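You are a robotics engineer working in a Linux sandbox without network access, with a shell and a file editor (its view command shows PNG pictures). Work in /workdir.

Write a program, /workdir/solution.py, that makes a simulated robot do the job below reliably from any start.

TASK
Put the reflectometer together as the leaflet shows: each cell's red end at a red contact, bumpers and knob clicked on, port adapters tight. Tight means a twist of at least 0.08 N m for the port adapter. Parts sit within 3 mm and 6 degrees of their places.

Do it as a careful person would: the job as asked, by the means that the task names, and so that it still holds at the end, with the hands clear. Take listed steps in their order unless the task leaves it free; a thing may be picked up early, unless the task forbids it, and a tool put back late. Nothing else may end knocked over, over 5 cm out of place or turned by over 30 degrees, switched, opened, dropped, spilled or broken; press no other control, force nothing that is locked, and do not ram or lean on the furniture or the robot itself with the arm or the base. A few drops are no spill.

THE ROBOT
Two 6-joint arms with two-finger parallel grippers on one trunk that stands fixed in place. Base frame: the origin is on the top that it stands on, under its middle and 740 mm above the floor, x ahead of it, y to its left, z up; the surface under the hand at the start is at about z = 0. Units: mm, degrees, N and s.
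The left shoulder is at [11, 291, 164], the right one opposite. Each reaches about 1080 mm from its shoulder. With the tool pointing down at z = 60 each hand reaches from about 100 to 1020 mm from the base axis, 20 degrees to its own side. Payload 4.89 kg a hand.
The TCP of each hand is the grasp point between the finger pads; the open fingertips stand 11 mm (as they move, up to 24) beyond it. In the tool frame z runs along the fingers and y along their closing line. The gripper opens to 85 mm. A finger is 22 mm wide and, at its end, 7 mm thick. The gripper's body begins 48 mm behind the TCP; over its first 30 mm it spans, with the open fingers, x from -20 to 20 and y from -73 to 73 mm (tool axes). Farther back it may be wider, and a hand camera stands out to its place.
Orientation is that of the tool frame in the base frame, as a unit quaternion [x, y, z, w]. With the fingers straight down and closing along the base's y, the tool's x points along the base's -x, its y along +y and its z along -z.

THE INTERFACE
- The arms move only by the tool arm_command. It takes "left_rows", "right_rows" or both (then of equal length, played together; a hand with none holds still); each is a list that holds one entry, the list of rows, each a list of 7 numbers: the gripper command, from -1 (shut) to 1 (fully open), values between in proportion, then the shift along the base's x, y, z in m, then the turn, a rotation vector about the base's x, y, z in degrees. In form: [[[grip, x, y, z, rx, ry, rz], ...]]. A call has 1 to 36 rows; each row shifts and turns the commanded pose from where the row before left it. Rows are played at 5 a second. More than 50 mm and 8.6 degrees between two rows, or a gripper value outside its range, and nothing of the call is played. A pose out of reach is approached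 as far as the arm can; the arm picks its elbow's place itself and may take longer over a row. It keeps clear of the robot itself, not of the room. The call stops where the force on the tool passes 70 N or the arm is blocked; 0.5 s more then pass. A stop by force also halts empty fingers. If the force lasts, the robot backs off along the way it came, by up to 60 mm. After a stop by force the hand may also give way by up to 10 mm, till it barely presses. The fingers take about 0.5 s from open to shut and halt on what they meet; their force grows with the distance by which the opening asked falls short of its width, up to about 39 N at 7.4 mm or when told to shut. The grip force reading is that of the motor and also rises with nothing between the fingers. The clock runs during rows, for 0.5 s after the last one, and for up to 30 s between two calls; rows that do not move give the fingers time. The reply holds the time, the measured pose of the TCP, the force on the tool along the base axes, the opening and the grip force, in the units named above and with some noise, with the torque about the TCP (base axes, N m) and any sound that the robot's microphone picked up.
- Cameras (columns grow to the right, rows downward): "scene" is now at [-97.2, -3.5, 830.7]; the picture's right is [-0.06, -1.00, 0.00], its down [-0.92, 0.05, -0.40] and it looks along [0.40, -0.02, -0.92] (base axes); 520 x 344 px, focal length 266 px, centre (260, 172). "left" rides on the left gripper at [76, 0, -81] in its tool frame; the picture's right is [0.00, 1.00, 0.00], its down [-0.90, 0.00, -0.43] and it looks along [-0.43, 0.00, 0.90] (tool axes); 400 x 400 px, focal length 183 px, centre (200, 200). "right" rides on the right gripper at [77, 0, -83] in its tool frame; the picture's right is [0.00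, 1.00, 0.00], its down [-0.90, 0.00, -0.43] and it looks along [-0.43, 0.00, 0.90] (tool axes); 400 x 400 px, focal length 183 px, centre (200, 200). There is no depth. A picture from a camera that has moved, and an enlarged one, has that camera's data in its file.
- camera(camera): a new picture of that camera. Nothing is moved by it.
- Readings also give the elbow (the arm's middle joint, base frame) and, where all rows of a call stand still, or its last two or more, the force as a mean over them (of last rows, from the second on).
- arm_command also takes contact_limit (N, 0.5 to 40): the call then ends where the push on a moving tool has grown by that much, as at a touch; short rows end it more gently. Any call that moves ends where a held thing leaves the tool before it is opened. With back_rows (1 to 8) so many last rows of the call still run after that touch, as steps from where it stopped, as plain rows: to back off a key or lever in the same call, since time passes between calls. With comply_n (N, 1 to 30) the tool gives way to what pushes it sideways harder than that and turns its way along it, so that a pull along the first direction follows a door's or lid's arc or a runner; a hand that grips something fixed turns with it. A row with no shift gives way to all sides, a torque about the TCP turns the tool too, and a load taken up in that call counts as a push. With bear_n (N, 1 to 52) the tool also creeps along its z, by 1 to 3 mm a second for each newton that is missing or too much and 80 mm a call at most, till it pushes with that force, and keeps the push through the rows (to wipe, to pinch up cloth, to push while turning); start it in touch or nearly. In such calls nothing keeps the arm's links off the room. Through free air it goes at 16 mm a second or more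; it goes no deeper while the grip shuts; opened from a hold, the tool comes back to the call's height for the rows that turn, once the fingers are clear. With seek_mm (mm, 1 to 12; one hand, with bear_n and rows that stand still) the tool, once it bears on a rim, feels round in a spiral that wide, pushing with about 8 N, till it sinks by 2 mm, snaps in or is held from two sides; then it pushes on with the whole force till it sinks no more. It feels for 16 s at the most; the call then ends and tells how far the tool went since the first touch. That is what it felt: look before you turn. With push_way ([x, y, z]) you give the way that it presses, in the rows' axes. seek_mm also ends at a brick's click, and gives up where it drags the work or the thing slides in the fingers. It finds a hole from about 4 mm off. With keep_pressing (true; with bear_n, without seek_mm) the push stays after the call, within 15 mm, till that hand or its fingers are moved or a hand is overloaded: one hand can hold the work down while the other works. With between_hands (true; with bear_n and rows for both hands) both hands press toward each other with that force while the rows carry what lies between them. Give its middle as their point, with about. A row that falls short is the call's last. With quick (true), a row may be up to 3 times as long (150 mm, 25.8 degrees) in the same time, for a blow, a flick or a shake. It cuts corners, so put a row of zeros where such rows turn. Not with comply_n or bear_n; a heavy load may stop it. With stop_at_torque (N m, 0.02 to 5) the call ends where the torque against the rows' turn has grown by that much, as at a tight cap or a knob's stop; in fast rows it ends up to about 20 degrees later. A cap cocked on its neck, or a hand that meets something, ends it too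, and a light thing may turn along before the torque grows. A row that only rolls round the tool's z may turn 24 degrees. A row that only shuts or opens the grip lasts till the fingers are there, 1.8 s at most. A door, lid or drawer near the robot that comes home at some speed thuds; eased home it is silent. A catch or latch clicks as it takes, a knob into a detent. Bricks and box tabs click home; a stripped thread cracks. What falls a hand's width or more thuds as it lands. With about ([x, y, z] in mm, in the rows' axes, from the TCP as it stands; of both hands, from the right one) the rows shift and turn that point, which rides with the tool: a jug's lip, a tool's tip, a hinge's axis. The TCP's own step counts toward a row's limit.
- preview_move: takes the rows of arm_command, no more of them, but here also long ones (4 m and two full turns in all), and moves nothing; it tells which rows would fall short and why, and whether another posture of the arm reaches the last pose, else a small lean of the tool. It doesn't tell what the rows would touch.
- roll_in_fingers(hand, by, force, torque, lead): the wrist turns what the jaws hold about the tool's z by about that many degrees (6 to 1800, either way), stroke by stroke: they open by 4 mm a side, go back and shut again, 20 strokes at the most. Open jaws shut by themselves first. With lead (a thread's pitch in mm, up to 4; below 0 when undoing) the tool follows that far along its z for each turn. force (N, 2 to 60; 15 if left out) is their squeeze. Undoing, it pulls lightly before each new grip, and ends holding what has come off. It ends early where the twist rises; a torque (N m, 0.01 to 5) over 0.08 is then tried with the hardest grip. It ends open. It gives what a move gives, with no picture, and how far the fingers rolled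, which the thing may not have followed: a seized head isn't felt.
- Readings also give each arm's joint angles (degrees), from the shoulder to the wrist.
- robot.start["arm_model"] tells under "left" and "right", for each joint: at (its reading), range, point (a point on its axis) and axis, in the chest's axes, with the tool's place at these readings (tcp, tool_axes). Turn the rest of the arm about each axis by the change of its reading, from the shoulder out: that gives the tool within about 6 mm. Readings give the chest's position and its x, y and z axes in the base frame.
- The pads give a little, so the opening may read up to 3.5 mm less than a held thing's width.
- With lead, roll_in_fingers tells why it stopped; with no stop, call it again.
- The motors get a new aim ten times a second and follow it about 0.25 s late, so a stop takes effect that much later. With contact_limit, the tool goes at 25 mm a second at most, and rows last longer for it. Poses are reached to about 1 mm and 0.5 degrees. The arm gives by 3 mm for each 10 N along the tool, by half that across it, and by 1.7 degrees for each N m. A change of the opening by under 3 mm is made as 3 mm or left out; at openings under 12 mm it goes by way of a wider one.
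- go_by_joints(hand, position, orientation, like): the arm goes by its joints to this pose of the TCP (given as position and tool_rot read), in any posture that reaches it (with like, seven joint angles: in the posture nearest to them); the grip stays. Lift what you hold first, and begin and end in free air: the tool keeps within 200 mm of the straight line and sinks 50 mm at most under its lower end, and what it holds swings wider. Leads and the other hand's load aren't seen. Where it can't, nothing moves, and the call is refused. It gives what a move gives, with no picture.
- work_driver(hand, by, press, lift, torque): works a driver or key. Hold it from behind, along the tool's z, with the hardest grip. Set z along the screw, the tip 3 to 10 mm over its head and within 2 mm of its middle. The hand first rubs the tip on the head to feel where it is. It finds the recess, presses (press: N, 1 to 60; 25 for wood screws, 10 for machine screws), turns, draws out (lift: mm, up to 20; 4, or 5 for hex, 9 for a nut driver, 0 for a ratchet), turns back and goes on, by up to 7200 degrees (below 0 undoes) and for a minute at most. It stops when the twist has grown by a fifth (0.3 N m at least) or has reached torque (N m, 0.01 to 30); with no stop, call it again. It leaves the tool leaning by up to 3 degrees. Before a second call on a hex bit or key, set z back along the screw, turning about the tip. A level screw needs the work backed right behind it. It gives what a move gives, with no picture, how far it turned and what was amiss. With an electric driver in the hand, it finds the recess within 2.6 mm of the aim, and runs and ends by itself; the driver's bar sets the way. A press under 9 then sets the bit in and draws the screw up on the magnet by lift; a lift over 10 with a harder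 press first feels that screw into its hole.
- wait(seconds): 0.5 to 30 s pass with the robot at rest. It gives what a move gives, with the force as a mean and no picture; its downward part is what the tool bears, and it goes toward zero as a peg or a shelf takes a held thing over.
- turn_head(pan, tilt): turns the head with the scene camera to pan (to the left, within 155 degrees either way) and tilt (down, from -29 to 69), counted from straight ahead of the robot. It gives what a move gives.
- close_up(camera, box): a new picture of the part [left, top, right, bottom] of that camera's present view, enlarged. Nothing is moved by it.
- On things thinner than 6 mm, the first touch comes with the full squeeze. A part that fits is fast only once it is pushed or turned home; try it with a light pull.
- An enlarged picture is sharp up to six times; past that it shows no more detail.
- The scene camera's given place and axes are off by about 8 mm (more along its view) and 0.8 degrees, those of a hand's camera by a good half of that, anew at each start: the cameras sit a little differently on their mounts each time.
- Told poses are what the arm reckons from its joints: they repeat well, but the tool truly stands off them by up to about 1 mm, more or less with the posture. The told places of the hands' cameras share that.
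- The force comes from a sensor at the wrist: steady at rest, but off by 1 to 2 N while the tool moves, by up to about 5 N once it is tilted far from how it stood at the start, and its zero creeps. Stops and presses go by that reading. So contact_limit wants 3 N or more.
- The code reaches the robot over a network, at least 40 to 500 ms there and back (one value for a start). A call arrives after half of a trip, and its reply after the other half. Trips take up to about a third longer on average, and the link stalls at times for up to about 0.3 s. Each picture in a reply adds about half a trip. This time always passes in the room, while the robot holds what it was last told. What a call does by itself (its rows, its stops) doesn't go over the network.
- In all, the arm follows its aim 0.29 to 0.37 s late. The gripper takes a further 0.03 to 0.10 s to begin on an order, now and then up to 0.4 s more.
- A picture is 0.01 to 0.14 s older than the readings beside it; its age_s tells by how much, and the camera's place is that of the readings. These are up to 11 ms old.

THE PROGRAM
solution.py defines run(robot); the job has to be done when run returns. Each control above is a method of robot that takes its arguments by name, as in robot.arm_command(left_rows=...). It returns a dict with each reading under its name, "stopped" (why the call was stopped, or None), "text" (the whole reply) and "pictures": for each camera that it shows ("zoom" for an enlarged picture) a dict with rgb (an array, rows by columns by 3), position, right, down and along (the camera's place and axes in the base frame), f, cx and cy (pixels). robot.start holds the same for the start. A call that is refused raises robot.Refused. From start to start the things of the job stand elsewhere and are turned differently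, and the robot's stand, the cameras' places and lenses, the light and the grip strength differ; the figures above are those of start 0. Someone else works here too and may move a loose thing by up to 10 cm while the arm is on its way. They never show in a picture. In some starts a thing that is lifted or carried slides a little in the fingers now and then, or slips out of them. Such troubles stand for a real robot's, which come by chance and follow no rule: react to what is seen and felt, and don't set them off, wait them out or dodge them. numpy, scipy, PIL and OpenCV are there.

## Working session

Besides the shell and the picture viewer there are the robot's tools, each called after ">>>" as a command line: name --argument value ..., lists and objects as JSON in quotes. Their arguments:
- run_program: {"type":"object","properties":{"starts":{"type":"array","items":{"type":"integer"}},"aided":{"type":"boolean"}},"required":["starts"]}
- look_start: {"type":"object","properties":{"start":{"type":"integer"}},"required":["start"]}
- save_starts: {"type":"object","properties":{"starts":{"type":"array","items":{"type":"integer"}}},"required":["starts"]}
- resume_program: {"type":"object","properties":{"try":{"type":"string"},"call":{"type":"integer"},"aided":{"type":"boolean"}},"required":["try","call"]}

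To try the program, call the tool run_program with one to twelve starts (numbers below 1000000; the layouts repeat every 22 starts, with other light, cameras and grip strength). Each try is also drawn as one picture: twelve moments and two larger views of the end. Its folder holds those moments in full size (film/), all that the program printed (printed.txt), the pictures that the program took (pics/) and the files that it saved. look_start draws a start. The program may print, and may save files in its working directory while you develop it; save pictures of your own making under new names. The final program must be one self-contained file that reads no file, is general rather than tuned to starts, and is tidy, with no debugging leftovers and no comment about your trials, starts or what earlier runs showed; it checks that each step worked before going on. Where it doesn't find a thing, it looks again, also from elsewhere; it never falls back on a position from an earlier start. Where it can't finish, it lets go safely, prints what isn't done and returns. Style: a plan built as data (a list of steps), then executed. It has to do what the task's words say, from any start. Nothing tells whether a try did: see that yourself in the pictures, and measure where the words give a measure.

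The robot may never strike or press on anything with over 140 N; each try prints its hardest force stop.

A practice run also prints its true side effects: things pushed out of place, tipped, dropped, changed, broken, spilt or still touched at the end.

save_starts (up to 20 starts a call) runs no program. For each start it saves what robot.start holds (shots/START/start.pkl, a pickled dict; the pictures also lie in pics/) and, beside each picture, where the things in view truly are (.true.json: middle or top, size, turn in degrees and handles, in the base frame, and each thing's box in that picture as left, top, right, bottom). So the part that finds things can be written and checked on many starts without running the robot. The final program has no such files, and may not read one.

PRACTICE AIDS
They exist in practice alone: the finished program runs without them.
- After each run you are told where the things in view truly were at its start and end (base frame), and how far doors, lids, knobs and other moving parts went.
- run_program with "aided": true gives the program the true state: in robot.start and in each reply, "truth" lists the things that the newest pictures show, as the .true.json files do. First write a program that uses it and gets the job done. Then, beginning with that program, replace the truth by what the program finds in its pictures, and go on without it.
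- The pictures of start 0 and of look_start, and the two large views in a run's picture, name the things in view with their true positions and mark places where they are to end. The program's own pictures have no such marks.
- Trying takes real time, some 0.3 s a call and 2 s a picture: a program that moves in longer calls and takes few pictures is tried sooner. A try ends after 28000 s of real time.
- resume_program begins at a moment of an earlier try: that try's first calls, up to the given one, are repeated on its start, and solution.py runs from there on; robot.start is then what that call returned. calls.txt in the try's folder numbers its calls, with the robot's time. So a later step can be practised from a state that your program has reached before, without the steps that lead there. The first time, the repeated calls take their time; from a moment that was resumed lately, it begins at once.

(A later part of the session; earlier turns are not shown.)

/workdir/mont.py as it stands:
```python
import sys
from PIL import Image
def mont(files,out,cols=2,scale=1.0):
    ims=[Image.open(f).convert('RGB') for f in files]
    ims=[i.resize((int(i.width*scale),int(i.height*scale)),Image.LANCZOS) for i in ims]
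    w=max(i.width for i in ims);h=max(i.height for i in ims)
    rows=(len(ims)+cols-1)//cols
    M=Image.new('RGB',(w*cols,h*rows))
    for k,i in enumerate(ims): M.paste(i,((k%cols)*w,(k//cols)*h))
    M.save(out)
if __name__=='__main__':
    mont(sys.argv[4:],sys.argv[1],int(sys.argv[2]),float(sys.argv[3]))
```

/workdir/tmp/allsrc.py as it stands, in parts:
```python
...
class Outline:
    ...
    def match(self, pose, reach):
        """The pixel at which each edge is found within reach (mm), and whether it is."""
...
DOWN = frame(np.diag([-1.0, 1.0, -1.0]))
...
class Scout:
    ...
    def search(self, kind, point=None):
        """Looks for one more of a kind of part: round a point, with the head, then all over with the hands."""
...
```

>>> run_program --starts '[1,26,5,0,6,8,29,31]'

```text
start 1: the program ran to its end; ended at 1941 s after 974 calls; force stops 0; side effects: none; picture: runs/018_start1/film.png
truly, at the start (base frame, mm): back shell middle [169.0, 114.0, 22.0], turned -3.0 degrees; banded cell middle [263.0, -12.0, 9.0], turned 108.0 degrees; banded cell middle [279.0, -128.0, 15.0], turned -87.0 degrees; banded cell middle [188.0, -188.0, 9.0], turned 78.0 degrees; laser module middle [116.0, -17.0, 9.0], turned 28.0 degrees; detector module middle [148.0, -268.0, 9.0], turned -7.0 degrees; keypad board middle [446.0, 401.0, 29.0], turned -84.0 degrees; display module middle [395.0, -25.0, 6.0], turned 124.0 degrees; green key cap middle [442.0, -185.0, 10.0], turned -171.0 degrees; yellow key cap middle [411.0, -274.0, 10.0], turned -47.0 degrees; blue key cap middle [474.0, -79.0, 10.0], turned 164.0 degrees; red key cap middle [578.0, -232.0, 10.0], turned 119.0 degrees; front shell middle [224.0, 436.0, 14.0], turned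 -67.0 degrees; jog knob middle [518.0, -344.0, 7.0], turned 68.0 degrees; port adapter middle [476.0, -3.0, 10.0], turned -172.0 degrees; port adapter middle [349.0, -223.0, 10.0], turned -117.0 degrees
truly, at the end (base frame, mm): back shell middle [168.0, 114.0, 22.0], turned -3.0 degrees; keypad board middle [168.0, 115.0, 37.0], turned -3.0 degrees; display module middle [136.0, 113.0, 31.0], turned 177.0 degrees; green key cap middle [204.0, 107.0, 35.0], turned -74.0 degrees; yellow key cap middle [232.0, 105.0, 35.0], turned 64.0 degrees; front shell middle [168.0, 114.0, 41.0], turned -3.0 degrees; jog knob middle [219.0, 139.0, 48.0], turned 164.0 degrees; port adapter middle [114.0, 157.0, 60.0], turned -175.0 degrees; corner bumper middle [263.0, 53.0, 41.0], turned -54.0 degrees; corner bumper middle [67.0, 63.0, 41.0], turned -62.0 degrees; corner bumper middle [73.0, 175.0, 41.0], turned -151.0 degrees; corner bumper middle [268.0, 165.0, 41.0], turned 144.0 degrees
Trying again: the detector module has moved.
Trying again: the detector module is not where it was seen.
Trying again: the fingers shut to 0.0 mm on the detector module.
Trying again: something is in the way where the jog knob was to be set down.
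Trying again: the right hand cannot bring the jog knob there.
The reflectometer is together.

start 26: the program ran to its end; ended at 1191 s after 536 calls; force stops 0; side effects: none; picture: runs/018_start26/film.png
truly, at the start (base frame, mm): back shell middle [214.0, 96.0, 22.0], turned 178.0 degrees; banded cell middle [200.0, -37.0, 15.0], turned -56.0 degrees; banded cell middle [222.0, -69.0, 15.0], turned -56.0 degrees; banded cell middle [141.0, -179.0, 9.0], turned 29.0 degrees; laser module middle [159.0, -263.0, 9.0], turned -79.0 degrees; detector module middle [373.0, -211.0, 9.0], turned -59.0 degrees; keypad board middle [502.0, 394.0, 29.0], turned 90.0 degrees; display module middle [344.0, -50.0, 6.0], turned -93.0 degrees; green key cap middle [551.0, -268.0, 10.0], turned 32.0 degrees; yellow key cap middle [317.0, -284.0, 10.0], turned 178.0 degrees; blue key cap middle [380.0, 161.0, 10.0], turned -65.0 degrees; red key cap middle [537.0, -201.0, 10.0], turned 146.0 degrees; front shell middle [265.0, 360.0, 14.0], turned 4.0 degrees; jog knob middle [366.0, -129.0, 7.0], turned 114.0 degrees; port adapter middle [280.0, -177.0, 10.0], turned -120.0 degrees; port adapter middle [480.0, -283.0, 10.0], turned -144.0 degrees
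truly, at the end (base frame, mm): back shell middle [214.0, 95.0, 22.0], turned 178.0 degrees; keypad board middle [213.0, 95.0, 37.0], turned 178.0 degrees; display module middle [245.0, 97.0, 31.0], turned -2.0 degrees; green key cap middle [177.0, 103.0, 35.0], turned 72.0 degrees; yellow key cap middle [149.0, 104.0, 35.0], turned -108.0 degrees; front shell middle [213.0, 95.0, 41.0], turned 178.0 degrees; jog knob middle [162.0, 70.0, 48.0], turned 149.0 degrees; port adapter middle [268.0, 53.0, 60.0], turned -161.0 degrees; port adapter middle [228.0, 54.0, 60.0], turned -146.0 degrees; corner bumper middle [314.0, 147.0, 41.0], turned 68.0 degrees; corner bumper middle [118.0, 155.0, 41.0], turned 12.0 degrees; corner bumper middle [114.0, 43.0, 41.0], turned -167.0 degrees; corner bumper middle [309.0, 35.0, 41.0], turned 28.0 degrees
The reflectometer is together.

start 5: the program ran to its end; ended at 1016 s after 371 calls; force stops 0; side effects: none; picture: runs/018_start5/film.png
truly, at the start (base frame, mm): back shell middle [310.0, 22.0, 22.0], turned -91.0 degrees; banded cell middle [246.0, -160.0, 15.0], turned -94.0 degrees; banded cell middle [361.0, -144.0, 9.0], turned -175.0 degrees; banded cell middle [240.0, -236.0, 15.0], turned -94.0 degrees; laser module middle [379.0, -345.0, 9.0], turned 63.0 degrees; detector module middle [292.0, -367.0, 9.0], turned -162.0 degrees; keypad board middle [490.0, 354.0, 25.0], turned -157.0 degrees; display module middle [159.0, 5.0, 6.0], turned 16.0 degrees; green key cap middle [477.0, -110.0, 10.0], turned -101.0 degrees; blue key cap middle [407.0, 95.0, 10.0], turned -80.0 degrees; front shell middle [248.0, 340.0, 14.0], turned -127.0 degrees; port adapter middle [440.0,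 -225.0, 10.0], turned -83.0 degrees; port adapter middle [458.0, -275.0, 10.0], turned -61.0 degrees; corner bumper middle [414.0, 177.0, 8.0], turned 92.0 degrees; corner bumper middle [451.0, 71.0, 8.0], turned -101.0 degrees; corner bumper middle [472.0, 28.0, 8.0], turned -6.0 degrees
truly, at the end (base frame, mm): back shell middle [310.0, 24.0, 22.0], turned -91.0 degrees; banded cell middle [311.0, 58.0, 12.0], turned 89.0 degrees; banded cell middle [312.0, 89.0, 12.0], turned -91.0 degrees; banded cell middle [310.0, 26.0, 12.0], turned -91.0 degrees; laser module middle [309.0, -10.0, 12.0], turned 89.0 degrees; detector module middle [308.0, -49.0, 12.0], turned -91.0 degrees; keypad board middle [490.0, 354.0, 25.0], turned -157.0 degrees; display module middle [159.0, 5.0, 6.0], turned 16.0 degrees; blue key cap middle [407.0, 95.0, 10.0], turned -80.0 degrees; front shell middle [248.0, 340.0, 14.0], turned -127.0 degrees; jog knob middle [254.0, -430.0, 7.0], turned 68.0 degrees; corner bumper middle [414.0, 177.0, 8.0], turned 92.0 degrees; corner bumper middle [451.0, 71.0, 8.0], turned -101.0 degrees; corner bumper middle [472.0, 28.0, 8.0], turned -6.0 degrees; corner bumper middle [469.0, -181.0, 8.0], turned -17.0 degrees
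Trying again: the laser module slipped out of the fingers.
Trying again: the detector module slipped out of the fingers.
Trying again: no detector module was found.
Trying again: no detector module was found.
Trying again: no detector module was found.
Trying again: no detector module was found.
Trying again: no detector module was found.
Not fitted: detector module, keypad board, red key cap, blue key cap, yellow key cap, green key cap, display module, front shell, corner bumper, corner bumper, corner bumper, corner bumper, port adapter, port adapter, jog knob

start 0: the program ran to its end; ended at 1850 s after 737 calls; force stops 0; side effects: none; picture: runs/018_start0/film.png
truly, at the start (base frame, mm): back shell middle [202.0, 43.0, 22.0], turned 164.0 degrees; banded cell middle [300.0, -147.0, 15.0], turned -83.0 degrees; banded cell middle [305.0, -185.0, 15.0], turned -83.0 degrees; banded cell middle [150.0, -239.0, 9.0], turned 170.0 degrees; laser module middle [169.0, -320.0, 9.0], turned 176.0 degrees; detector module middle [293.0, -299.0, 9.0], turned -69.0 degrees; keypad board middle [436.0, 309.0, 29.0], turned -73.0 degrees; display module middle [435.0, -333.0, 6.0], turned 48.0 degrees; green key cap middle [403.0, -414.0, 10.0], turned -30.0 degrees; red key cap middle [386.0, -190.0, 10.0], turned 68.0 degrees; front shell middle [158.0, 265.0, 14.0], turned 175.0 degrees; jog knob middle [232.0, -379.0, 7.0], turned 58.0 degrees; port adapter middle [393.0, -104.0, 10.0], turned -17.0 degrees; port adapter middle [451.0, -189.0, 10.0], turned 155.0 degrees; corner bumper middle [467.0, 130.0, 8.0], turned 145.0 degrees; corner bumper middle [414.0, -17.0, 8.0], turned -177.0 degrees
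truly, at the end (base frame, mm): back shell middle [202.0, 43.0, 22.0], turned 164.0 degrees; banded cell middle [266.0, 25.0, 12.0], turned 164.0 degrees; banded cell middle [235.0, 34.0, 12.0], turned -16.0 degrees; keypad board middle [203.0, 42.0, 37.0], turned 164.0 degrees; display module middle [234.0, 38.0, 31.0], turned 164.0 degrees; green key cap middle [169.0, 58.0, 35.0], turned 16.0 degrees; yellow key cap middle [143.0, 66.0, 35.0], turned -66.0 degrees; red key cap middle [150.0, 92.0, 35.0], turned 6.0 degrees; front shell middle [202.0, 43.0, 41.0], turned 164.0 degrees; jog knob middle [147.0, 30.0, 48.0], turned 73.0 degrees; port adapter middle [245.0, -11.0, 60.0], turned 52.0 degrees; port adapter middle [207.0, 0.0, 60.0], turned 134.0 degrees; corner bumper middle [281.0, -38.0, 41.0], turned 98.0 degrees; corner bumper middle [312.0, 70.0, 41.0], turned 47.0 degrees; corner bumper middle [93.0, 15.0, 41.0], turned -143.0 degrees; corner bumper middle [123.0, 123.0, 41.0], turned 41.0 degrees
Trying again: the laser module slipped out of the fingers.
Trying again: the front shell slipped out of the fingers.
Trying again: the jog knob is not where it was seen.
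Trying again: the jog knob is not where it was seen.
Trying again: the jog knob is not where it was seen.
The reflectometer is together.

start 6: the program ran to its end; ended at 1472 s after 673 calls; force stops 0; side effects: none; picture: runs/018_start6/film.png
truly, at the start (base frame, mm): back shell middle [295.0, -80.0, 22.0], turned -90.0 degrees; banded cell middle [160.0, -168.0, 9.0], turned -171.0 degrees; banded cell middle [366.0, -291.0, 9.0], turned -175.0 degrees; laser module middle [461.0, -241.0, 9.0], turned 156.0 degrees; keypad board middle [361.0, 193.0, 29.0], turned -79.0 degrees; display module middle [550.0, -383.0, 6.0], turned -76.0 degrees; yellow key cap middle [403.0, -326.0, 10.0], turned -86.0 degrees; red key cap middle [72.0, -215.0, 10.0], turned 129.0 degrees; front shell middle [87.0, 188.0, 14.0], turned -131.0 degrees; jog knob middle [403.0, -424.0, 7.0], turned 43.0 degrees; port adapter middle [384.0, -270.0, 10.0], turned -94.0 degrees; port adapter middle [311.0, -435.0, 10.0], turned 164.0 degrees; corner bumper middle [399.0, 15.0, 8.0], turned -175.0 degrees; corner bumper middle [443.0, -33.0, 8.0], turned -17.0 degrees; corner bumper middle [401.0, -148.0, 8.0], turned 132.0 degrees; corner bumper middle [402.0, -214.0, 8.0], turned -52.0 degrees
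truly, at the end (base frame, mm): back shell middle [295.0, -80.0, 22.0], turned -90.0 degrees; laser module middle [296.0, -114.0, 12.0], turned 90.0 degrees; keypad board middle [296.0, -80.0, 37.0], turned -90.0 degrees; display module middle [292.0, -47.0, 31.0], turned -91.0 degrees; green key cap middle [289.0, -115.0, 35.0], turned 112.0 degrees; yellow key cap middle [289.0, -143.0, 35.0], turned 18.0 degrees; front shell middle [296.0, -80.0, 41.0], turned -90.0 degrees; jog knob middle [322.0, -130.0, 48.0], turned 90.0 degrees; port adapter middle [336.0, -24.0, 60.0], turned -18.0 degrees; port adapter middle [336.0, -64.0, 60.0], turned -93.0 degrees; corner bumper middle [240.0, 18.0, 41.0], turned 170.0 degrees; corner bumper middle [352.0, 18.0, 41.0], turned -93.0 degrees; corner bumper middle [351.0, -178.0, 41.0], turned -126.0 degrees; corner bumper middle [239.0, -178.0, 41.0], turned 162.0 degrees
Trying again: the front shell slipped out of the fingers.
Trying again: the jog knob is not where it was seen.
The reflectometer is together.

start 8: the program ran to its end; ended at 1614 s after 652 calls; force stops 0; side effects: none; picture: runs/018_start8/film.png
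truly, at the start (base frame, mm): back shell middle [284.0, -61.0, 22.0], turned -88.0 degrees; banded cell middle [97.0, -215.0, 9.0], turned -114.0 degrees; banded cell middle [271.0, -232.0, 15.0], turned -117.0 degrees; banded cell middle [280.0, -331.0, 15.0], turned -90.0 degrees; laser module middle [502.0, -408.0, 9.0], turned 165.0 degrees; detector module middle [407.0, -293.0, 9.0], turned 94.0 degrees; keypad board middle [437.0, 23.0, 29.0], turned 93.0 degrees; display module middle [108.0, -76.0, 6.0], turned -81.0 degrees; yellow key cap middle [367.0, -400.0, 10.0], turned 110.0 degrees; front shell middle [141.0, 208.0, 14.0], turned 26.0 degrees; jog knob middle [410.0, -532.0, 7.0], turned 114.0 degrees; port adapter middle [403.0, -341.0, 10.0], turned -134.0 degrees; port adapter middle [435.0, -230.0, 10.0], turned 149.0 degrees; corner bumper middle [403.0, -137.0, 8.0], turned -107.0 degrees; corner bumper middle [389.0, -248.0, 8.0], turned -88.0 degrees; leaflet middle [604.0, -110.0, 133.0], turned -90.0 degrees
truly, at the end (base frame, mm): back shell middle [310.0, -2.0, 22.0], turned -88.0 degrees; banded cell middle [308.0, 64.0, 12.0], turned -88.0 degrees; laser module middle [311.0, -36.0, 12.0], turned -88.0 degrees; detector module middle [313.0, -74.0, 12.0], turned 92.0 degrees; keypad board middle [310.0, -3.0, 37.0], turned -88.0 degrees; display module middle [305.0, 29.0, 31.0], turned -88.0 degrees; green key cap middle [306.0, -39.0, 35.0], turned -177.0 degrees; yellow key cap middle [307.0, -67.0, 35.0], turned 112.0 degrees; front shell middle [310.0, -2.0, 41.0], turned -87.0 degrees; jog knob middle [339.0, -52.0, 48.0], turned -164.0 degrees; port adapter middle [349.0, 16.0, 60.0], turned -50.0 degrees; port adapter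 middle [347.0, 55.0, 60.0], turned 165.0 degrees; corner bumper middle [258.0, -102.0, 41.0], turned -16.0 degrees; corner bumper middle [370.0, -98.0, 41.0], turned -28.0 degrees; corner bumper middle [250.0, 94.0, 41.0], turned 21.0 degrees; corner bumper middle [362.0, 98.0, 41.0], turned 135.0 degrees
Trying again: the work was not where it had been.
Trying again: the corner bumper is not where it was seen.
Trying again: the fingers met something on their way down to the corner bumper.
Trying again: the fingers met something on their way down to the corner bumper.
Trying again: the fingers met something on their way down to the corner bumper.
The reflectometer is together.

start 29: the program ran to its end; ended at 1745 s after 775 calls; force stops 0; side effects: none; picture: runs/018_start29/film.png
truly, at the start (base frame, mm): back shell middle [309.0, 26.0, 22.0], turned -92.0 degrees; banded cell middle [59.0, -123.0, 9.0], turned -171.0 degrees; banded cell middle [319.0, -180.0, 15.0], turned -91.0 degrees; banded cell middle [98.0, -216.0, 9.0], turned 97.0 degrees; laser module middle [447.0, -400.0, 9.0], turned 164.0 degrees; detector module middle [238.0, -301.0, 9.0], turned -33.0 degrees; keypad board middle [528.0, 319.0, 29.0], turned 37.0 degrees; display module middle [123.0, 18.0, 6.0], turned -35.0 degrees; green key cap middle [535.0, -315.0, 10.0], turned 105.0 degrees; blue key cap middle [460.0, -118.0, 10.0], turned 117.0 degrees; front shell middle [195.0, 300.0, 14.0], turned 87.0 degrees; jog knob middle [504.0, -384.0, 7.0], turned 89.0 degrees; port adapter middle [406.0, -112.0, 10.0], turned 180.0 degrees; port adapter middle [458.0, -234.0, 10.0], turned -46.0 degrees; corner bumper middle [325.0, 191.0, 8.0], turned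 -89.0 degrees; corner bumper middle [415.0, 88.0, 8.0], turned -100.0 degrees
truly, at the end (base frame, mm): back shell middle [308.0, 27.0, 22.0], turned -91.0 degrees; keypad board middle [308.0, 27.0, 37.0], turned -92.0 degrees; display module middle [305.0, 59.0, 31.0], turned -92.0 degrees; green key cap middle [301.0, -8.0, 35.0], turned -6.0 degrees; yellow key cap middle [300.0, -37.0, 35.0], turned 175.0 degrees; blue key cap middle [274.0, -8.0, 35.0], turned -166.0 degrees; front shell middle [308.0, 27.0, 41.0], turned -91.0 degrees; jog knob middle [334.0, -23.0, 48.0], turned 147.0 degrees; port adapter middle [349.0, 83.0, 60.0], turned -91.0 degrees; port adapter middle [348.0, 43.0, 60.0], turned 16.0 degrees; corner bumper middle [366.0, 124.0, 41.0], turned -37.0 degrees; corner bumper middle [361.0, -72.0, 41.0], turned 63.0 degrees; corner bumper middle [254.0, 127.0, 41.0], turned -102.0 degrees; corner bumper middle [249.0, -69.0, 41.0], turned -66.0 degrees
Trying again: the fingers shut to 16.3 mm on the yellow key cap.
The reflectometer is together.

start 31: the program ran to its end; ended at 1452 s after 718 calls; force stops 0; side effects: none; picture: runs/018_start31/film.png
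truly, at the start (base frame, mm): back shell middle [244.0, -89.0, 22.0], turned -176.0 degrees; banded cell middle [243.0, -271.0, 15.0], turned -83.0 degrees; banded cell middle [350.0, -303.0, 9.0], turned 116.0 degrees; banded cell middle [248.0, -444.0, 9.0], turned -95.0 degrees; laser module middle [337.0, -379.0, 9.0], turned 12.0 degrees; detector module middle [334.0, -460.0, 9.0], turned -113.0 degrees; keypad board middle [483.0, 226.0, 26.0], turned -30.0 degrees; display module middle [505.0, -420.0, 6.0], turned -100.0 degrees; green key cap middle [323.0, -248.0, 10.0], turned -18.0 degrees; yellow key cap middle [488.0, -512.0, 10.0], turned 28.0 degrees; front shell middle [233.0, 236.0, 14.0], turned 129.0 degrees; jog knob middle [397.0, -431.0, 7.0], turned -144.0 degrees; port adapter middle [473.0, -231.0, 10.0], turned -4.0 degrees; port adapter middle [469.0, -291.0, 10.0], turned 30.0 degrees; corner bumper middle [442.0, 77.0, 8.0], turned -40.0 degrees; corner bumper middle [342.0, 46.0, 8.0], turned 28.0 degrees
truly, at the end (base frame, mm): back shell middle [245.0, -90.0, 22.0], turned -177.0 degrees; keypad board middle [245.0, -89.0, 37.0], turned -177.0 degrees; display module middle [276.0, -84.0, 31.0], turned 4.0 degrees; green key cap middle [208.0, -86.0, 35.0], turned 132.0 degrees; yellow key cap middle [180.0, -87.0, 35.0], turned 32.0 degrees; front shell middle [245.0, -89.0, 41.0], turned -177.0 degrees; jog knob middle [196.0, -119.0, 48.0], turned -75.0 degrees; corner bumper middle [143.0, -40.0, 41.0], turned -52.0 degrees; corner bumper middle [150.0, -151.0, 41.0], turned -119.0 degrees; corner bumper middle [346.0, -140.0, 41.0], turned -157.0 degrees; corner bumper middle [339.0, -28.0, 41.0], turned 151.0 degrees
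The reflectometer is together.
```

```bash
cd /workdir; cat > summ.py <<'EOF'
import sys,glob,re
for d in sorted(glob.glob('/workdir/runs/%s*'%sys.argv[1])):
    out=[];cur='1:'
    for l in open(d+'/log.txt'):
        l=l.strip()
        if l.startswith('=== step'): out.append(cur);cur=l.split()[2]+':'
        elif l.startswith('proud'): cur+=' %.1f'%float(l.split()[1])
        elif l.startswith('felt'): cur+=' f%.1f'%float(l.strip(']').split()[-1])
        elif l.startswith('pressed'): cur+=' p%.1f%s'%(float(l.strip(']').split()[-1]),'' if 'None' in l else '*')
        elif l.startswith('rolled'): cur+=' R'+('!' if 'rose to the torque' in l else '')
        elif l.startswith('set down'): cur+=' DOWN'
        elif l.startswith('SETBACK'): cur+=' SLIP' if 'slipped' in l else ' X'
        elif l.startswith('not allowed'): cur+=' na'
        elif l.startswith('#'):
            if 'leant' in l or 'blocked' in l or 'passed its limit' in l: cur+=' HIT'
            m=re.search(r"'heard': '([^']*)'",l)
            if m and 'bear_n' not in l: cur+=' (%s)'%m.group(1)
        m=re.match(r'(in hand|slid\?).* (\d\.\d\d) \d+ \[(.*)\] \[(.*)\]',l)
        if m:
            v=[float(x) for x in (m.group(3)+' '+m.group(4)).split()];s=float(m.group(2))
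            if (max(map(abs,v[:3]))>1.8 or max(map(abs,v[3:]))>2.5) and (m.group(1)=='in hand' or s>max(last+.12,.45)): cur+=' <%.2f x%.1f y%.1f z%.1f p%.1f>'%(s,v[0],v[1],v[2],v[4])
            last=s
    print(d.split('/')[-1],' | '.join(out+[cur]))
EOF
python3 summ.py 018
```

```text
018_start0 1: -0.2 | 2: 0.3 | 3: -0.1 | 4: SLIP 0.0 | 5: 0.2 | 6: -0.8 | 7: <0.66 x0.7 y0.5 z-4.3 p-5.2> 3.2 3.0 2.9 2.7 7.0 8.0 6.3 8.9 DOWN -0.3 | 8: DOWN 5.5 -0.3 | 9: -0.6 | 10: -0.0 | 11: -0.2 | 12: SLIP -0.2 | 13: 7.3 7.4 7.6 -0.9 f1.8 p0.5* | 14: -0.9 f1.4 p0.3* | 15: <0.82 x-0.6 y1.0 z-4.8 p-0.5> -1.4 f2.2 p0.8* | 16: 0.1 f1.9 p0.8* | 17: -0.3 R f-0.6 | 18: 0.7 R f-0.3 | 19: X X X -2.0 f0.2 p-0.8* | 20:
018_start1 1: -0.4 | 2: 0.1 | 3: 0.5 | 4: -0.6 | 5: X X na na X DOWN 0.1 | 6: -0.5 | 7: -0.5 | 8: 0.1 | 9: -0.4 | 10: <0.57 x0.1 y-0.0 z-5.4 p10.3> 12.8 12.5 12.1 6.0 5.7 <0.68 x-1.9 y0.3 z1.7 p3.1> 3.7 5.0 3.5 DOWN <0.54 x2.5 y-0.1 z-3.1 p8.0> <0.61 x2.0 y0.3 z-2.1 p2.9> 9.0 8.9 2.0 | 11: 1.8 1.2 | 12: 16.4 15.2 15.2 17.1 16.8 0.5 | 13: -0.1 f2.3 p0.9* | 14: 7.0 8.3 9.4 6.8 8.8 7.2 9.0 6.6 DOWN 7.9 8.4 9.4 7.3 7.6 9.2 8.6 -0.8 f2.0 p0.6* | 15: -0.3 f1.9 p0.8* | 16: 7.3 7.5 8.8 8.0 9.3 -0.1 f2.3 p1.3* | 17: -0.7 R f0.1 | 18: 0.4 R f-0.9 | 19: <0.46 x1.6 y-1.3 z-3.5 p13.8> 10.4 10.6 <0.50 x-3.1 y-0.3 z-11.4 p-5.9> 22.1 21.2 21.1 21.2 20.9 20.6 DOWN X X DOWN <0.57 x0.9 y0.2 z7.9 p-8.9> 6.8 6.5 6.7 6.2 -1.3 f0.4 p-0.7* | 20:
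018_start26 1: 0.8 | 2: 0.5 | 3: 0.6 | 4: 0.6 | 5: 0.1 | 6: 1.3 | 7: 0.5 | 8: -0.1 | 9: 0.4 | 10: -0.4 | 11: 0.1 | 12: 0.3 | 13: -0.1 f1.7 p0.4* | 14: -0.7 f1.6 p0.5* | 15: 0.4 f1.4 p0.2* | 16: 0.1 f1.5 p0.3* | 17: -0.2 R f-0.5 | 18: -0.5 R f-0.6 | 19: -1.4 f0.2 p-1.1* | 20:
018_start29 1: -0.0 | 2: 0.0 | 3: 8.7 0.8 | 4: 0.3 | 5: 3.6 -0.1 | 6: -0.9 | 7: -0.3 | 8: -0.1 | 9: X DOWN -0.5 | 10: <0.60 x-3.9 y-0.1 z3.7 p-8.2> 3.3 3.5 4.1 3.7 4.0 3.6 3.7 3.7 DOWN <0.56 x2.4 y0.0 z-3.0 p8.3> 0.1 | 11: -0.4 | 12: 0.8 | 13: 5.9 -1.4 f2.1 p1.0* | 14: -0.3 f2.3 p1.1* | 15: 6.9 6.0 8.0 6.3 7.2 6.9 8.4 6.9 DOWN <0.91 x-2.6 y-0.5 z1.4 p-0.0> 6.1 6.2 7.6 4.9 7.6 6.1 7.7 -1.9 f1.5 p0.4* | 16: 6.9 -0.0 f2.5 p1.2* | 17: -0.1 R f0.2 | 18: 0.1 R f0.6 | 19: -2.2 f0.6 p-0.5* | 20:
018_start31 1: -0.6 | 2: -0.1 | 3: -0.6 | 4: 0.8 | 5: -0.4 | 6: -0.5 | 7: -0.0 | 8: DOWN -0.2 | 9: -0.1 | 10: -0.5 | 11: -0.1 | 12: -0.2 | 13: 6.5 6.5 8.9 -0.6 f1.5 p0.5* | 14: 9.8 9.4 9.5 9.4 7.2 9.0 9.1 8.9 DOWN 7.5 7.3 8.6 7.8 8.6 -0.7 f1.4 p0.2* | 15: 0.0 f1.6 p0.5* | 16: -0.2 f1.1 p-0.3* | 17: 0.3 R f-1.4 | 18: -0.1 R f-1.0 | 19: -2.1 f-0.5 p-1.6* | 20:
018_start5 1: 0.6 | 2: 0.6 | 3: -0.1 | 4: SLIP 0.9 | 5: SLIP X X X X X
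018_start6 1: 0.7 | 2: 0.0 | 3: DOWN 0.7 | 4: 3.2 -0.1 | 5: 0.5 | 6: -0.3 | 7: -2.3 | 8: DOWN 0.6 | 9: -0.8 | 10: <0.67 x-1.8 y-0.0 z-3.5 p3.4> 3.3 <0.58 x1.8 y0.1 z0.4 p9.2> 9.3 <0.65 x0.8 y-0.6 z0.2 p-14.5> 2.2 | 11: -0.5 | 12: SLIP -0.1 | 13: <0.75 x-1.8 y0.4 z1.0 p1.5> 6.8 6.5 6.2 -1.1 f1.6 p0.1* | 14: -0.5 f1.3 p0.2* | 15: -0.6 f1.3 p0.2* | 16: 0.5 f1.3 p0.2* | 17: -0.2 R f-0.7 | 18: DOWN <0.70 x-0.6 y0.5 z3.7 p-1.4> -0.7 R f-0.9 | 19: X -5.6 f-0.6 p-1.6* | 20:
018_start8 1: X -0.4 | 2: 0.4 | 3: -0.4 | 4: 1.4 | 5: 0.5 | 6: -0.9 | 7: -0.5 | 8: na na na na na na na na na DOWN -0.3 | 9: 0.5 | 10: -0.2 | 11: -0.4 | 12: -0.1 | 13: X -0.5 f1.5 p0.8* | 14: 6.6 7.5 7.8 -2.0 f2.0 p0.5* | 15: X X X <0.85 x-3.1 y-0.5 z1.8 p1.4> 7.5 2.9 7.4 -1.5 f1.7 p0.6* | 16: -0.4 f2.1 p0.9* | 17: -0.1 R f-0.2 | 18: 0.0 R f-0.2 | 19: -2.1 f0.1 p-1.0* | 20:
```

```bash
cd /workdir && cat > st <<'EOF'
#!/bin/bash
# st run step [n] : condensed log of a step, with picture numbers
d=$(ls -d /workdir/runs/$1 | head -1)
if [ $2 = 1 ]; then r="1,/=== step 2 /p"; else r="/=== step $2 /,/=== step $(($2+1)) /p"; fi
sed -n "$r" $d/log.txt | grep -v 'candidate\|preview every' | sed -e ':a;N;$!ba;s/\n *shown fit\// @/g' | sed -e 's/ the force on the tool changed by as much as was asked.*got/ TOUCH/; s/; the commanded pose is now the measured one//; s/stopped in row/row/; s/(\(left\|right\) hand)://' -e "s/{'contact_limit': \([0-9.]*\)}/lim\1/; s/, / /g; s/ Tz [-0-9.]*//; s#/[0-9]* \([lr]\) # \1#; s/^ *//" | grep -E -v "${X:-^$}" | cut -c1-${W:-170} | head -${3:-60}
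EOF
chmod +x st; X='^trim|^pick|lim5' ./st 018_start0 7 24; X='^trim|^pick|lim5' ./st 018_start0 15 14; X='^trim|^pick|lim5' ./st 018_start6 18 40 | tail -22
```

```text
=== step 7 red key cap call 197 cpu 80.22
#198 t529 l36  [-94.4 840.0 266.5] F [0.9 0.5 0.2] o 35.20 0.20  
#199 t532 l9  [-298.4 692.8 298.7] F [0.8 0.0 0.2] o 35.20 0.00  
#201 t541 r36  [463.8 -183.1 92.0] F [0.3 -0.8 1.1] o 22.80 0.10  
#202 t542 r3  [453.2 -165.6 89.1] F [0.3 -1.1 0.5] o 22.80 0.10  
sighted red key cap <385.66 -189.84 0.00 y168.69 t0.00> 0.71 off [-1.61 -2.08 0.00] @0203
#205 t547 r7  [385.3 -189.7 89.1] F [0.9 0.0 0.9] o 22.80 0.00  
again red key cap <385.53 -189.54 0.52 y168.69 t0.00> 0.91 off [-0.13 0.30 0.52] @0206
#208 t553 r10 lim4 [385.5 -189.7 29.2] F [-0.2 -0.3 0.4] o 22.80 0.00  
#209 t554 r1  [385.2 -189.7 29.2] F [0.2 -1.0 0.8] o 14.00 38.70  
#211 t560 r21  [149.7 90.9 92.8] F [0.7 0.1 1.0] o 14.00 38.80  
work <201.75 43.81 -0.35 y164.87 t0.08> 0.73 1159 @0212
in hand red key cap 0.21 79 [-0.37 0.09 -0.63] [0.00 0.00 0.00] @0213
slid? 0.66 84 [0.73 0.46 -4.34] [0.24 -5.25 0.01] @0213b
#214 t564 r5  [147.9 93.4 88.2] F [0.1 -0.3 1.4] o 14.00 38.70  
#219 t576 r11 lim4 [148.5 94.2 53.6] F [0.3 -0.2 0.9] o 14.00 38.60 row 7  TOUCH 
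proud 3.21 [0.08 0.20]
#220 t578 r6  [148.2 94.1 88.4] F [0.8 -0.4 0.1] o 14.00 38.30  
work <201.66 43.75 -0.28 y164.80 t0.02> 0.75 1180 @0221
in hand red key cap 0.61 85 [0.05 0.02 0.12] [0.00 0.00 0.00] @0222
slid? 0.62 83 [-1.56 -0.01 2.44] [0.09 4.14 -0.00] @0222b
#225 t587 r11 lim4 [148.4 94.1 53.6] F [-0.3 -0.5 0.8] o 14.00 38.70 row 9  TOUCH 
proud 3.03 [0.01 0.03]
#226 t589 r6  [148.1 93.9 89.3] F [0.0 -0.3 -0.1] o 14.00 39.00  
=== step 15 corner bumper call 520 cpu 131.45
#521 t1184 r36  [428.5 -756.7 198.5] F [-0.2 -0.6 0.0] o 0.00 28.70  
#522 t1191 r27  [-298.8 -693.5 298.1] F [0.1 -1.1 -0.6] o 0.00 28.40  
#524 t1200 l36  [491.8 260.4 112.3] F [0.2 0.7 0.6] o 33.60 0.00  
#525 t1204 l12  [508.1 120.9 94.1] F [-0.4 0.3 0.3] o 33.60 0.00  
sighted corner bumper <468.45 130.69 0.00 y180.00 t0.00> 0.94 off [4.45 -2.40 0.00] @0526
#528 t1208 l5  [468.4 130.7 94.5] F [0.0 0.0 0.7] o 33.60 0.10  
again corner bumper <468.44 130.95 0.33 y180.00 t0.00> 0.95 off [-0.01 0.25 0.33] @0529
#531 t1215 l10 lim4 [468.2 130.4 25.5] F [0.0 0.0 1.4] o 33.60 0.10  
#532 t1216 l1  [468.1 130.2 25.9] F [-0.5 -0.5 1.9] o 22.80 39.50  
#534 t1222 l16  [281.4 -38.0 94.7] F [0.6 0.4 0.1] o 22.30 38.70  
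work <203.03 42.89 0.07 y164.77 t0.04> 0.84 475 @0535
in hand corner bumper 0.15 86 [0.01 -0.73 0.05] [0.00 0.00 0.00] @0536
slid? 0.82 88 [-0.60 1.02 -4.76] [0.12 -0.53 0.04] @0536b
#608 t1274 r1  [390.2 -340.4 26.8] F [0.0 -1.2 0.4] o 19.80 42.20  
#610 t1281 r25  [335.2 -64.4 110.5] F [0.8 -0.9 -0.7] o 19.80 42.00  
work <294.48 -80.11 0.57 y-90.33 t0.11> 0.64 1006 @0611
in hand port adapter 0.41 67 [0.57 0.35 0.84] [0.00 0.00 0.00] @0612
slid? 0.70 65 [-0.56 0.50 3.74] [-0.17 -1.43 -0.03] @0612b
#613 t1284 r3  [335.7 -64.1 114.7] F [0.5 -0.5 -1.1] o 19.80 41.30  
#618 t1295 r10 lim4 [335.5 -64.2 83.9] F [0.4 -0.3 0.0] o 19.80 41.70 row 7  TOUCH 
proud -0.72 [0.25 0.26]
misfit [0.41 2.58 0.13]
#619 t1313 r0 {'by': 300 'force': 20 'lead': 1} [335.7 -63.6 83.8] F [0.5 -0.6 -0.7] o 29.40 0.00  {'fingers rolled': 300.0 'strokes': 3}
#620 t1314 r1  [335.7 -63.6 83.8] F [0.7 -0.6 -0.7] o 29.40 0.20  
#621 t1316 r5  [335.1 -62.8 112.3] F [0.6 -0.5 -1.1] o 29.40 0.00  
work <295.17 -80.33 0.54 y-90.59 t0.04> 0.65 1112 @0622
inspect port adapter <1.41 -0.14 -0.00 y-0.00 t0.04> 0.56 76 likeness 0.75 @0623
#625 t1321 r13  [335.2 -64.6 112.9] F [0.5 -0.2 -0.2] o 29.40 0.00  
#630 t1331 r6 lim4 [334.5 -64.0 80.6] F [0.8 -0.7 -0.3] o 29.40 0.00  
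#631 t1393 r0 {'by': 1080 'force': 20 'torque': 0.14 'lead': 1} [335.0 -64.7 76.9] F [0.6 -0.5 -0.6] o 29.40 0.00 the twist at the wrist rose to the torque asked for {'fi
rolled time: 1393.0 | left_position: [-298.3 693.1 298.5] | left_tool_rot: [0.986 -0.169 -0.001 -0.001] | left_wrist_force: [0.2 0.6 0.1] | left_mean force: [0.41 0.63 0.
#633 t1396 r8  [335.8 -64.9 113.3] F [0.3 -0.7 -0.7] o 29.40 0.00  
#634 t1397 r1  [335.8 -64.9 113.3] F [0.1 -0.8 -0.7] o 0.00 33.50  
#635 t1399 r4 lim4 [335.4 -64.8 99.5] F [0.7 -0.4 0.1] o 0.00 33.60  
#636 t1401 r9 lim4 [335.8 -64.7 92.9] F [0.7 -0.7 0.3] o 0.00 32.50 row 9  TOUCH 
```

```bash
cd /workdir && for r in 018_start1 018_start29 018_start6; do ./st $r 10 200 | grep -E "^(in hand|slid)" | head -2; done; ./st 018_start1 19 300 | grep -E "^(in hand|slid|sighted|again)" | head -8;  ./st 018_start0 19 300 | grep -E "^(in hand|slid|sighted|again|inspect)"; ./st 018_start6 19 300 | grep -E "^(in hand|slid|sighted|again|inspect)"
```

```text
in hand green key cap 0.37 80 [0.13 -0.37 0.25] [0.00 0.00 0.00] @0294
slid? 0.57 72 [0.05 -0.02 -5.43] [0.07 10.35 -0.00] @0294b
in hand green key cap 0.41 80 [-0.02 0.08 0.00] [0.00 0.00 0.00] @0293
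slid? 0.60 81 [-3.92 -0.06 3.73] [0.09 -8.24 -0.01] @0293b
in hand green key cap 0.40 83 [-0.21 -0.27 -0.31] [0.00 0.00 0.00] @0334
slid? 0.67 81 [-1.79 -0.01 -3.46] [0.01 3.37 -0.00] @0334b
sighted jog knob <518.21 -344.41 0.00 y156.80 t0.00> 0.88 off [1.23 -5.27 0.00] @0861
again jog knob <518.26 -344.31 1.08 y156.80 t0.00> 0.78 off [0.05 0.10 1.08] @0864
in hand jog knob 0.32 86 [-0.19 0.18 -0.30] [0.00 0.00 0.00] @0871
slid? 0.46 68 [1.58 -1.31 -3.49] [-0.12 13.82 0.01] @0871b
in hand jog knob 0.38 57 [-0.05 0.02 -0.14] [0.00 0.00 0.00] @0878
slid? 0.37 43 [-2.81 -0.44 -8.48] [0.02 1.07 0.01] @0878b
in hand jog knob 0.36 57 [0.11 0.16 0.13] [0.00 0.00 0.00] @0884
slid? 0.50 36 [-3.15 -0.33 -11.38] [-0.18 -5.91 -0.03] @0884b
sighted jog knob <111.96 -676.44 0.00 y180.00 t0.00> 0.00 off [0.00 0.00 0.00] @0657
sighted jog knob <741.25 -248.03 0.00 y180.00 t0.00> 0.02 off [15.12 -1.59 0.00] @0673
sighted jog knob <108.87 -667.63 0.00 y154.44 t0.00> 0.00 off [-4.67 9.33 0.00] @0690
sighted jog knob <233.35 -379.24 0.00 y90.00 t0.00> 0.89 off [2.36 0.59 0.00] @0710
again jog knob <233.23 -378.73 1.07 y90.00 t0.00> 0.91 off [-0.12 0.51 1.07] @0713
in hand jog knob 0.52 87 [-0.51 0.77 -0.66] [0.00 0.00 0.00] @0720
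slid? 0.55 74 [-3.90 0.81 4.86] [0.05 12.93 0.02] @0720b
inspect jog knob <0.91 -0.28 -0.03 y0.00 t0.04> 0.84 93 likeness 0.96 @0728
sighted jog knob <402.60 -425.30 0.00 y150.64 t0.00> 0.37 off [1.16 0.73 0.00] @0639
sighted jog knob <402.53 -423.81 0.00 y147.99 t0.00> 0.77 off [-0.12 0.34 0.00] @0645
again jog knob <402.49 -423.88 0.66 y147.99 t0.00> 0.72 off [-0.04 -0.07 0.66] @0648
in hand jog knob 0.08 88 [0.00 -0.53 0.02] [0.00 0.00 0.00] @0655
slid? 0.44 85 [-4.14 -0.06 2.31] [-0.04 -8.37 0.02] @0655b
inspect jog knob <0.83 0.25 -0.04 y0.00 t0.16> 0.85 95 likeness 0.96 @0664
```

```bash
cd /workdir && cat > fx <<'EOF'
#!/bin/bash
# fx cols scale run:start:pic ...
c=$1; s=$2; shift 2; fs=""; rm -f /workdir/tmp/m.png
for a in "$@"; do IFS=: read r n p <<< "$a"; fs="$fs /workdir/runs/${r}_start$n/fit/$p.jpg"; done
python3 /workdir/mont.py /workdir/tmp/m.png $c $s $fs
EOF
chmod +x fx; ./fx 4 0.8 018:0:0213b 018:0:0536b 018:6:0612b 018:1:0294 018:29:0293 018:1:0871 018:6:0655 018:0:0720 018:0:0657 018:0:0673 018:6:0639 018:0:0728
```

```text
(no output)
```

View /workdir/tmp/m.png

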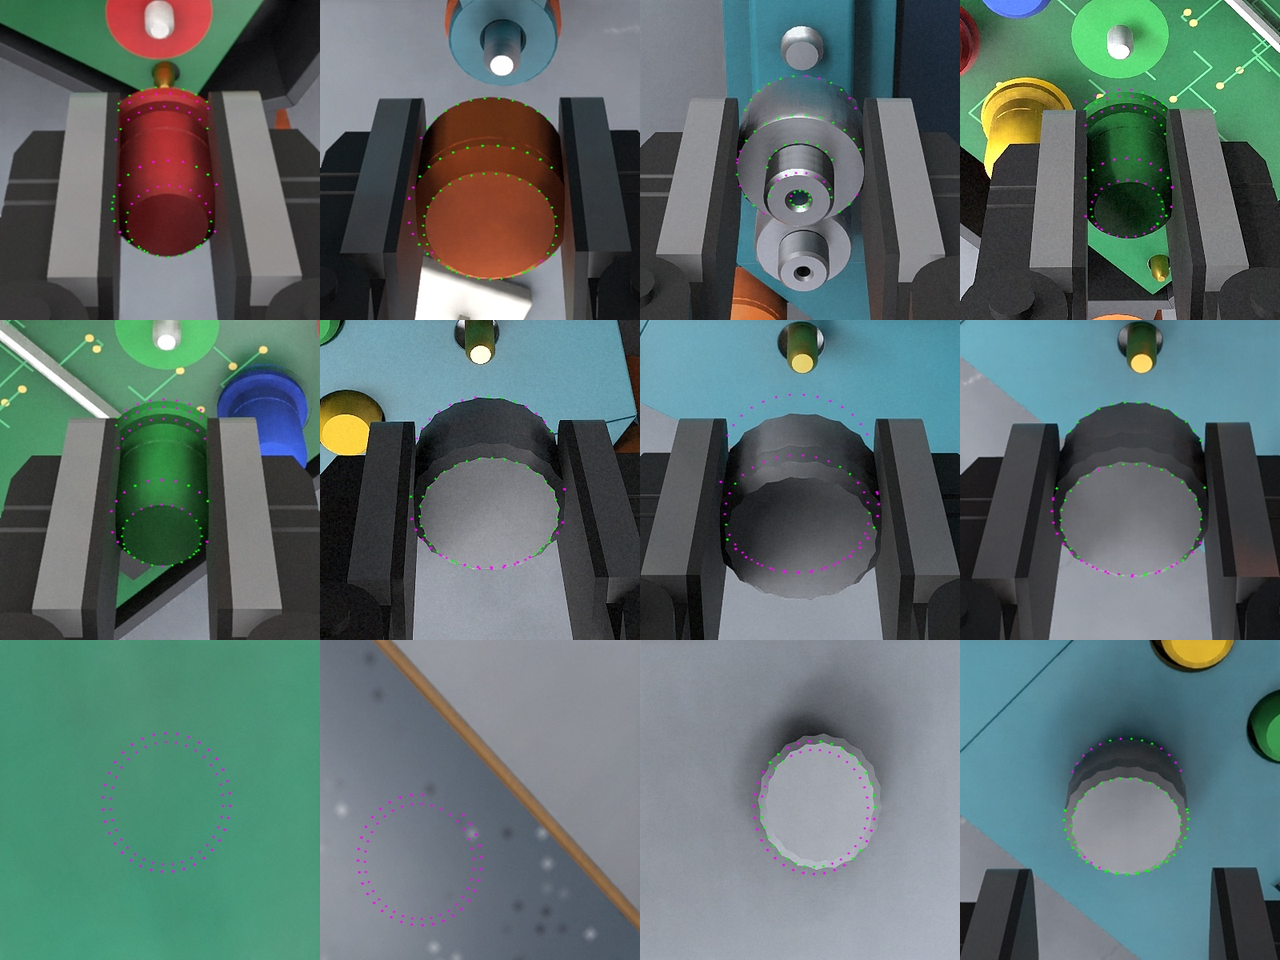

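```bash
cd /workdir && X='^trim|^pick|lim5|^#[0-9]* t[0-9]* [lr][0-9]*  ' ./st 018_start31 14 44 | cut -c1-120; X='^trim|^pick|lim5|^#[0-9]* t[0-9]* [lr][0-9]*  ' ./st 018_start29 15 26 | cut -c1-120; grep -h "inspect corner" runs/018_start{1,29,31}/log.txt
```

```text
=== step 14 corner bumper call 421 cpu 135.39
sighted corner bumper <419.59 -121.69 0.00 y180.00 t0.00> 0.92 off [-1.12 -0.53 0.00] @0428
again corner bumper <419.51 -121.57 0.05 y180.00 t0.00> 0.88 off [-0.08 0.12 0.05] @0431
#433 t853 r10 lim4 [418.8 -121.3 26.2] F [0.0 0.1 -0.1] o 33.20 0.10  
work <244.13 -88.43 -0.04 y-175.31 t0.02> 0.40 271 @0437
in hand corner bumper 0.63 82 [-0.55 0.22 -0.56] [0.00 0.00 0.00] @0438
#443 t872 r15 lim4 [337.9 -23.7 70.2] F [-0.2 -0.1 0.3] o 22.40 37.70 row 4  TOUCH 
proud 9.80 [0.14 -0.05]
work <244.35 -88.18 -0.08 y-175.30 t0.03> 0.42 301 @0445
in hand corner bumper 0.71 82 [0.05 -0.15 0.50] [0.00 0.00 0.00] @0446
#449 t880 r15 lim4 [338.0 -23.4 70.3] F [-0.2 -0.1 0.4] o 22.40 37.70 row 4  TOUCH 
proud 9.44 [-0.04 0.10]
work <244.29 -88.38 0.02 y-175.25 t0.03> 0.42 291 @0451
in hand corner bumper 0.66 82 [-0.39 0.03 -0.33] [0.00 0.00 0.00] @0452
#456 t889 r15 lim4 [338.9 -22.8 70.1] F [-0.1 -0.3 0.3] o 22.40 37.80 row 5  TOUCH 
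proud 9.46 [0.16 -0.19]
work <244.18 -88.36 -0.10 y-175.34 t0.02> 0.39 281 @0458
in hand corner bumper 0.72 82 [-0.07 -0.12 0.31] [0.00 0.00 0.00] @0459
#462 t897 r15 lim4 [337.7 -23.6 70.2] F [-0.5 0.2 0.4] o 22.40 37.60 row 4  TOUCH 
proud 9.38 [0.00 0.53]
work <244.38 -88.20 -0.10 y-175.29 t0.03> 0.40 304 @0464
in hand corner bumper 0.80 82 [0.13 -0.09 0.48] [0.00 0.00 0.00] @0465
#468 t905 r15 lim4 [339.4 -23.8 68.5] F [-0.3 -0.3 0.6] o 22.40 37.70 row 7  TOUCH 
proud 7.20 [0.30 0.16]
work <244.33 -88.34 -0.12 y-175.26 t0.04> 0.45 303 @0470
in hand corner bumper 0.75 82 [-0.14 0.15 -0.01] [0.00 0.00 0.00] @0471
#475 t915 r15 lim4 [337.9 -22.4 70.3] F [-0.4 0.1 0.3] o 22.40 37.60 row 4  TOUCH 
proud 9.02 [0.29 0.26]
work <244.11 -88.37 -0.12 y-175.28 t0.03> 0.44 304 @0477
in hand corner bumper 0.73 82 [-0.12 -0.51 -0.01] [0.00 0.00 0.00] @0478
#482 t925 r15 lim4 [340.2 -22.5 70.4] F [0.0 0.1 0.2] o 22.40 38.20 row 5  TOUCH 
proud 9.13 [0.46 -0.32]
work <244.24 -88.24 -0.05 y-175.25 t0.04> 0.43 301 @0484
in hand corner bumper 0.80 82 [-0.06 0.28 0.10] [0.00 0.00 0.00] @0485
#490 t937 r15 lim4 [337.3 -24.5 70.3] F [-0.6 -0.1 0.7] o 22.40 38.30 row 4  TOUCH 
proud 8.86 [-0.03 0.02]
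set down at <430.00 -20.00 0.00 y19.90 t0.00>
in hand corner bumper 0.67 83 [-0.25 -0.17 -0.10] [0.00 0.00 0.00] @0493
#495 t948 r7 lim3 [431.6 -18.9 26.2] F [-0.4 0.0 0.4] o 22.40 37.70 row 7  TOUCH 
sighted corner bumper <430.35 -19.73 -0.49 y19.90 t0.11> 0.90 off [0.25 0.47 -0.00] @0500
again corner bumper <430.36 -19.69 0.72 y19.90 t0.11> 0.90 off [0.01 0.04 1.21] @0503
#505 t963 r10 lim4 [430.2 -19.7 26.6] F [-0.4 0.3 0.3] o 31.50 0.00  
work <243.82 -88.43 -0.40 y-175.38 t0.02> 0.55 549 @0509
in hand corner bumper 0.81 83 [0.27 0.38 0.58] [0.00 0.00 0.00] @0510
=== step 15 corner bumper call 488 cpu 112.97
sighted corner bumper <326.00 191.44 0.00 y21.80 t0.00> 0.94 off [0.62 -0.63 0.00] @0494
again corner bumper <325.95 191.46 0.36 y21.80 t0.00> 0.94 off [-0.05 0.03 0.36] @0497
#499 t1060 l10 lim4 [325.7 191.1 28.0] F [0.1 0.5 0.1] o 31.80 0.00  
work <308.87 27.59 -0.12 y-91.71 t0.04> 0.51 366 @0503
in hand corner bumper 0.83 87 [0.39 0.08 0.80] [0.00 0.00 0.00] @0504
#509 t1081 l15 lim4 [367.7 123.6 70.6] F [-0.3 0.3 0.2] o 22.90 42.20 row 8  TOUCH 
proud 6.92 [0.19 -0.14]
work <308.85 27.33 -0.00 y-91.74 t0.04> 0.52 368 @0511
in hand corner bumper 0.77 89 [-0.08 0.26 -0.03] [0.00 0.00 0.00] @0512
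#516 t1094 l15 lim4 [367.3 123.8 69.8] F [-0.1 0.3 -1.2] o 22.90 42.30 row 8  TOUCH 
proud 6.03 [-0.12 0.10]
work <308.55 27.48 -0.12 y-91.74 t0.04> 0.50 347 @0518
in hand corner bumper 0.79 87 [-0.16 -0.28 0.01] [0.00 0.00 0.00] @0519
#524 t1108 l15 lim4 [368.1 124.1 71.7] F [-0.6 -0.1 -0.8] o 22.90 41.70 row 5  TOUCH 
proud 8.04 [0.01 -0.27]
work <308.76 27.47 0.00 y-91.77 t0.05> 0.52 357 @0526
in hand corner bumper 0.73 89 [0.10 0.20 0.22] [0.00 0.00 0.00] @0527
#532 t1123 l15 lim4 [367.0 123.1 70.3] F [-0.8 0.4 0.8] o 22.90 42.20 row 7  TOUCH 
proud 6.29 [0.18 -0.07]
work <308.90 27.57 -0.10 y-91.71 t0.04> 0.50 354 @0534
in hand corner bumper 0.81 87 [0.01 -0.05 0.01] [0.00 0.00 0.00] @0535
#538 t1133 l15 lim4 [367.7 123.2 71.1] F [-0.6 0.4 -0.4] o 22.90 42.10 row 7  TOUCH 
proud 7.19 [-0.47 -0.06]
work <308.90 27.40 -0.11 y-91.70 t0.04> 0.50 348 @0540
in hand corner bumper 0.77 89 [-0.07 0.05 -0.18] [0.00 0.00 0.00] @0541
inspect corner bumper <-0.08 0.09 0.10 y-0.00 t0.22> 0.86 109 likeness 1.00
inspect corner bumper <-1.06 -1.10 0.07 y-0.00 t0.17> 0.87 109 likeness 0.99
inspect corner bumper <-0.22 -0.42 0.09 y0.00 t0.20> 0.88 109 likeness 1.00
inspect corner bumper <-0.22 -0.70 0.08 y-0.00 t0.27> 0.87 104 likeness 1.00
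inspect corner bumper <0.80 -0.13 0.07 y0.00 t0.10> 0.85 108 likeness 1.00
inspect corner bumper <0.15 0.15 0.04 y-0.00 t0.11> 0.85 102 likeness 1.00
inspect corner bumper <-0.21 -0.28 0.02 y-0.00 t0.10> 0.85 103 likeness 1.00
inspect corner bumper <-0.01 0.30 0.10 y-0.00 t0.17> 0.84 109 likeness 1.00
inspect corner bumper <-0.29 -0.02 0.04 y0.00 t0.16> 0.84 117 likeness 1.00
inspect corner bumper <-0.19 1.07 0.05 y0.00 t0.20> 0.84 106 likeness 0.99
inspect corner bumper <-0.38 -0.40 0.07 y0.00 t0.27> 0.85 105 likeness 1.00
inspect corner bumper <0.31 0.18 0.09 y-0.00 t0.23> 0.89 111 likeness 1.00
```

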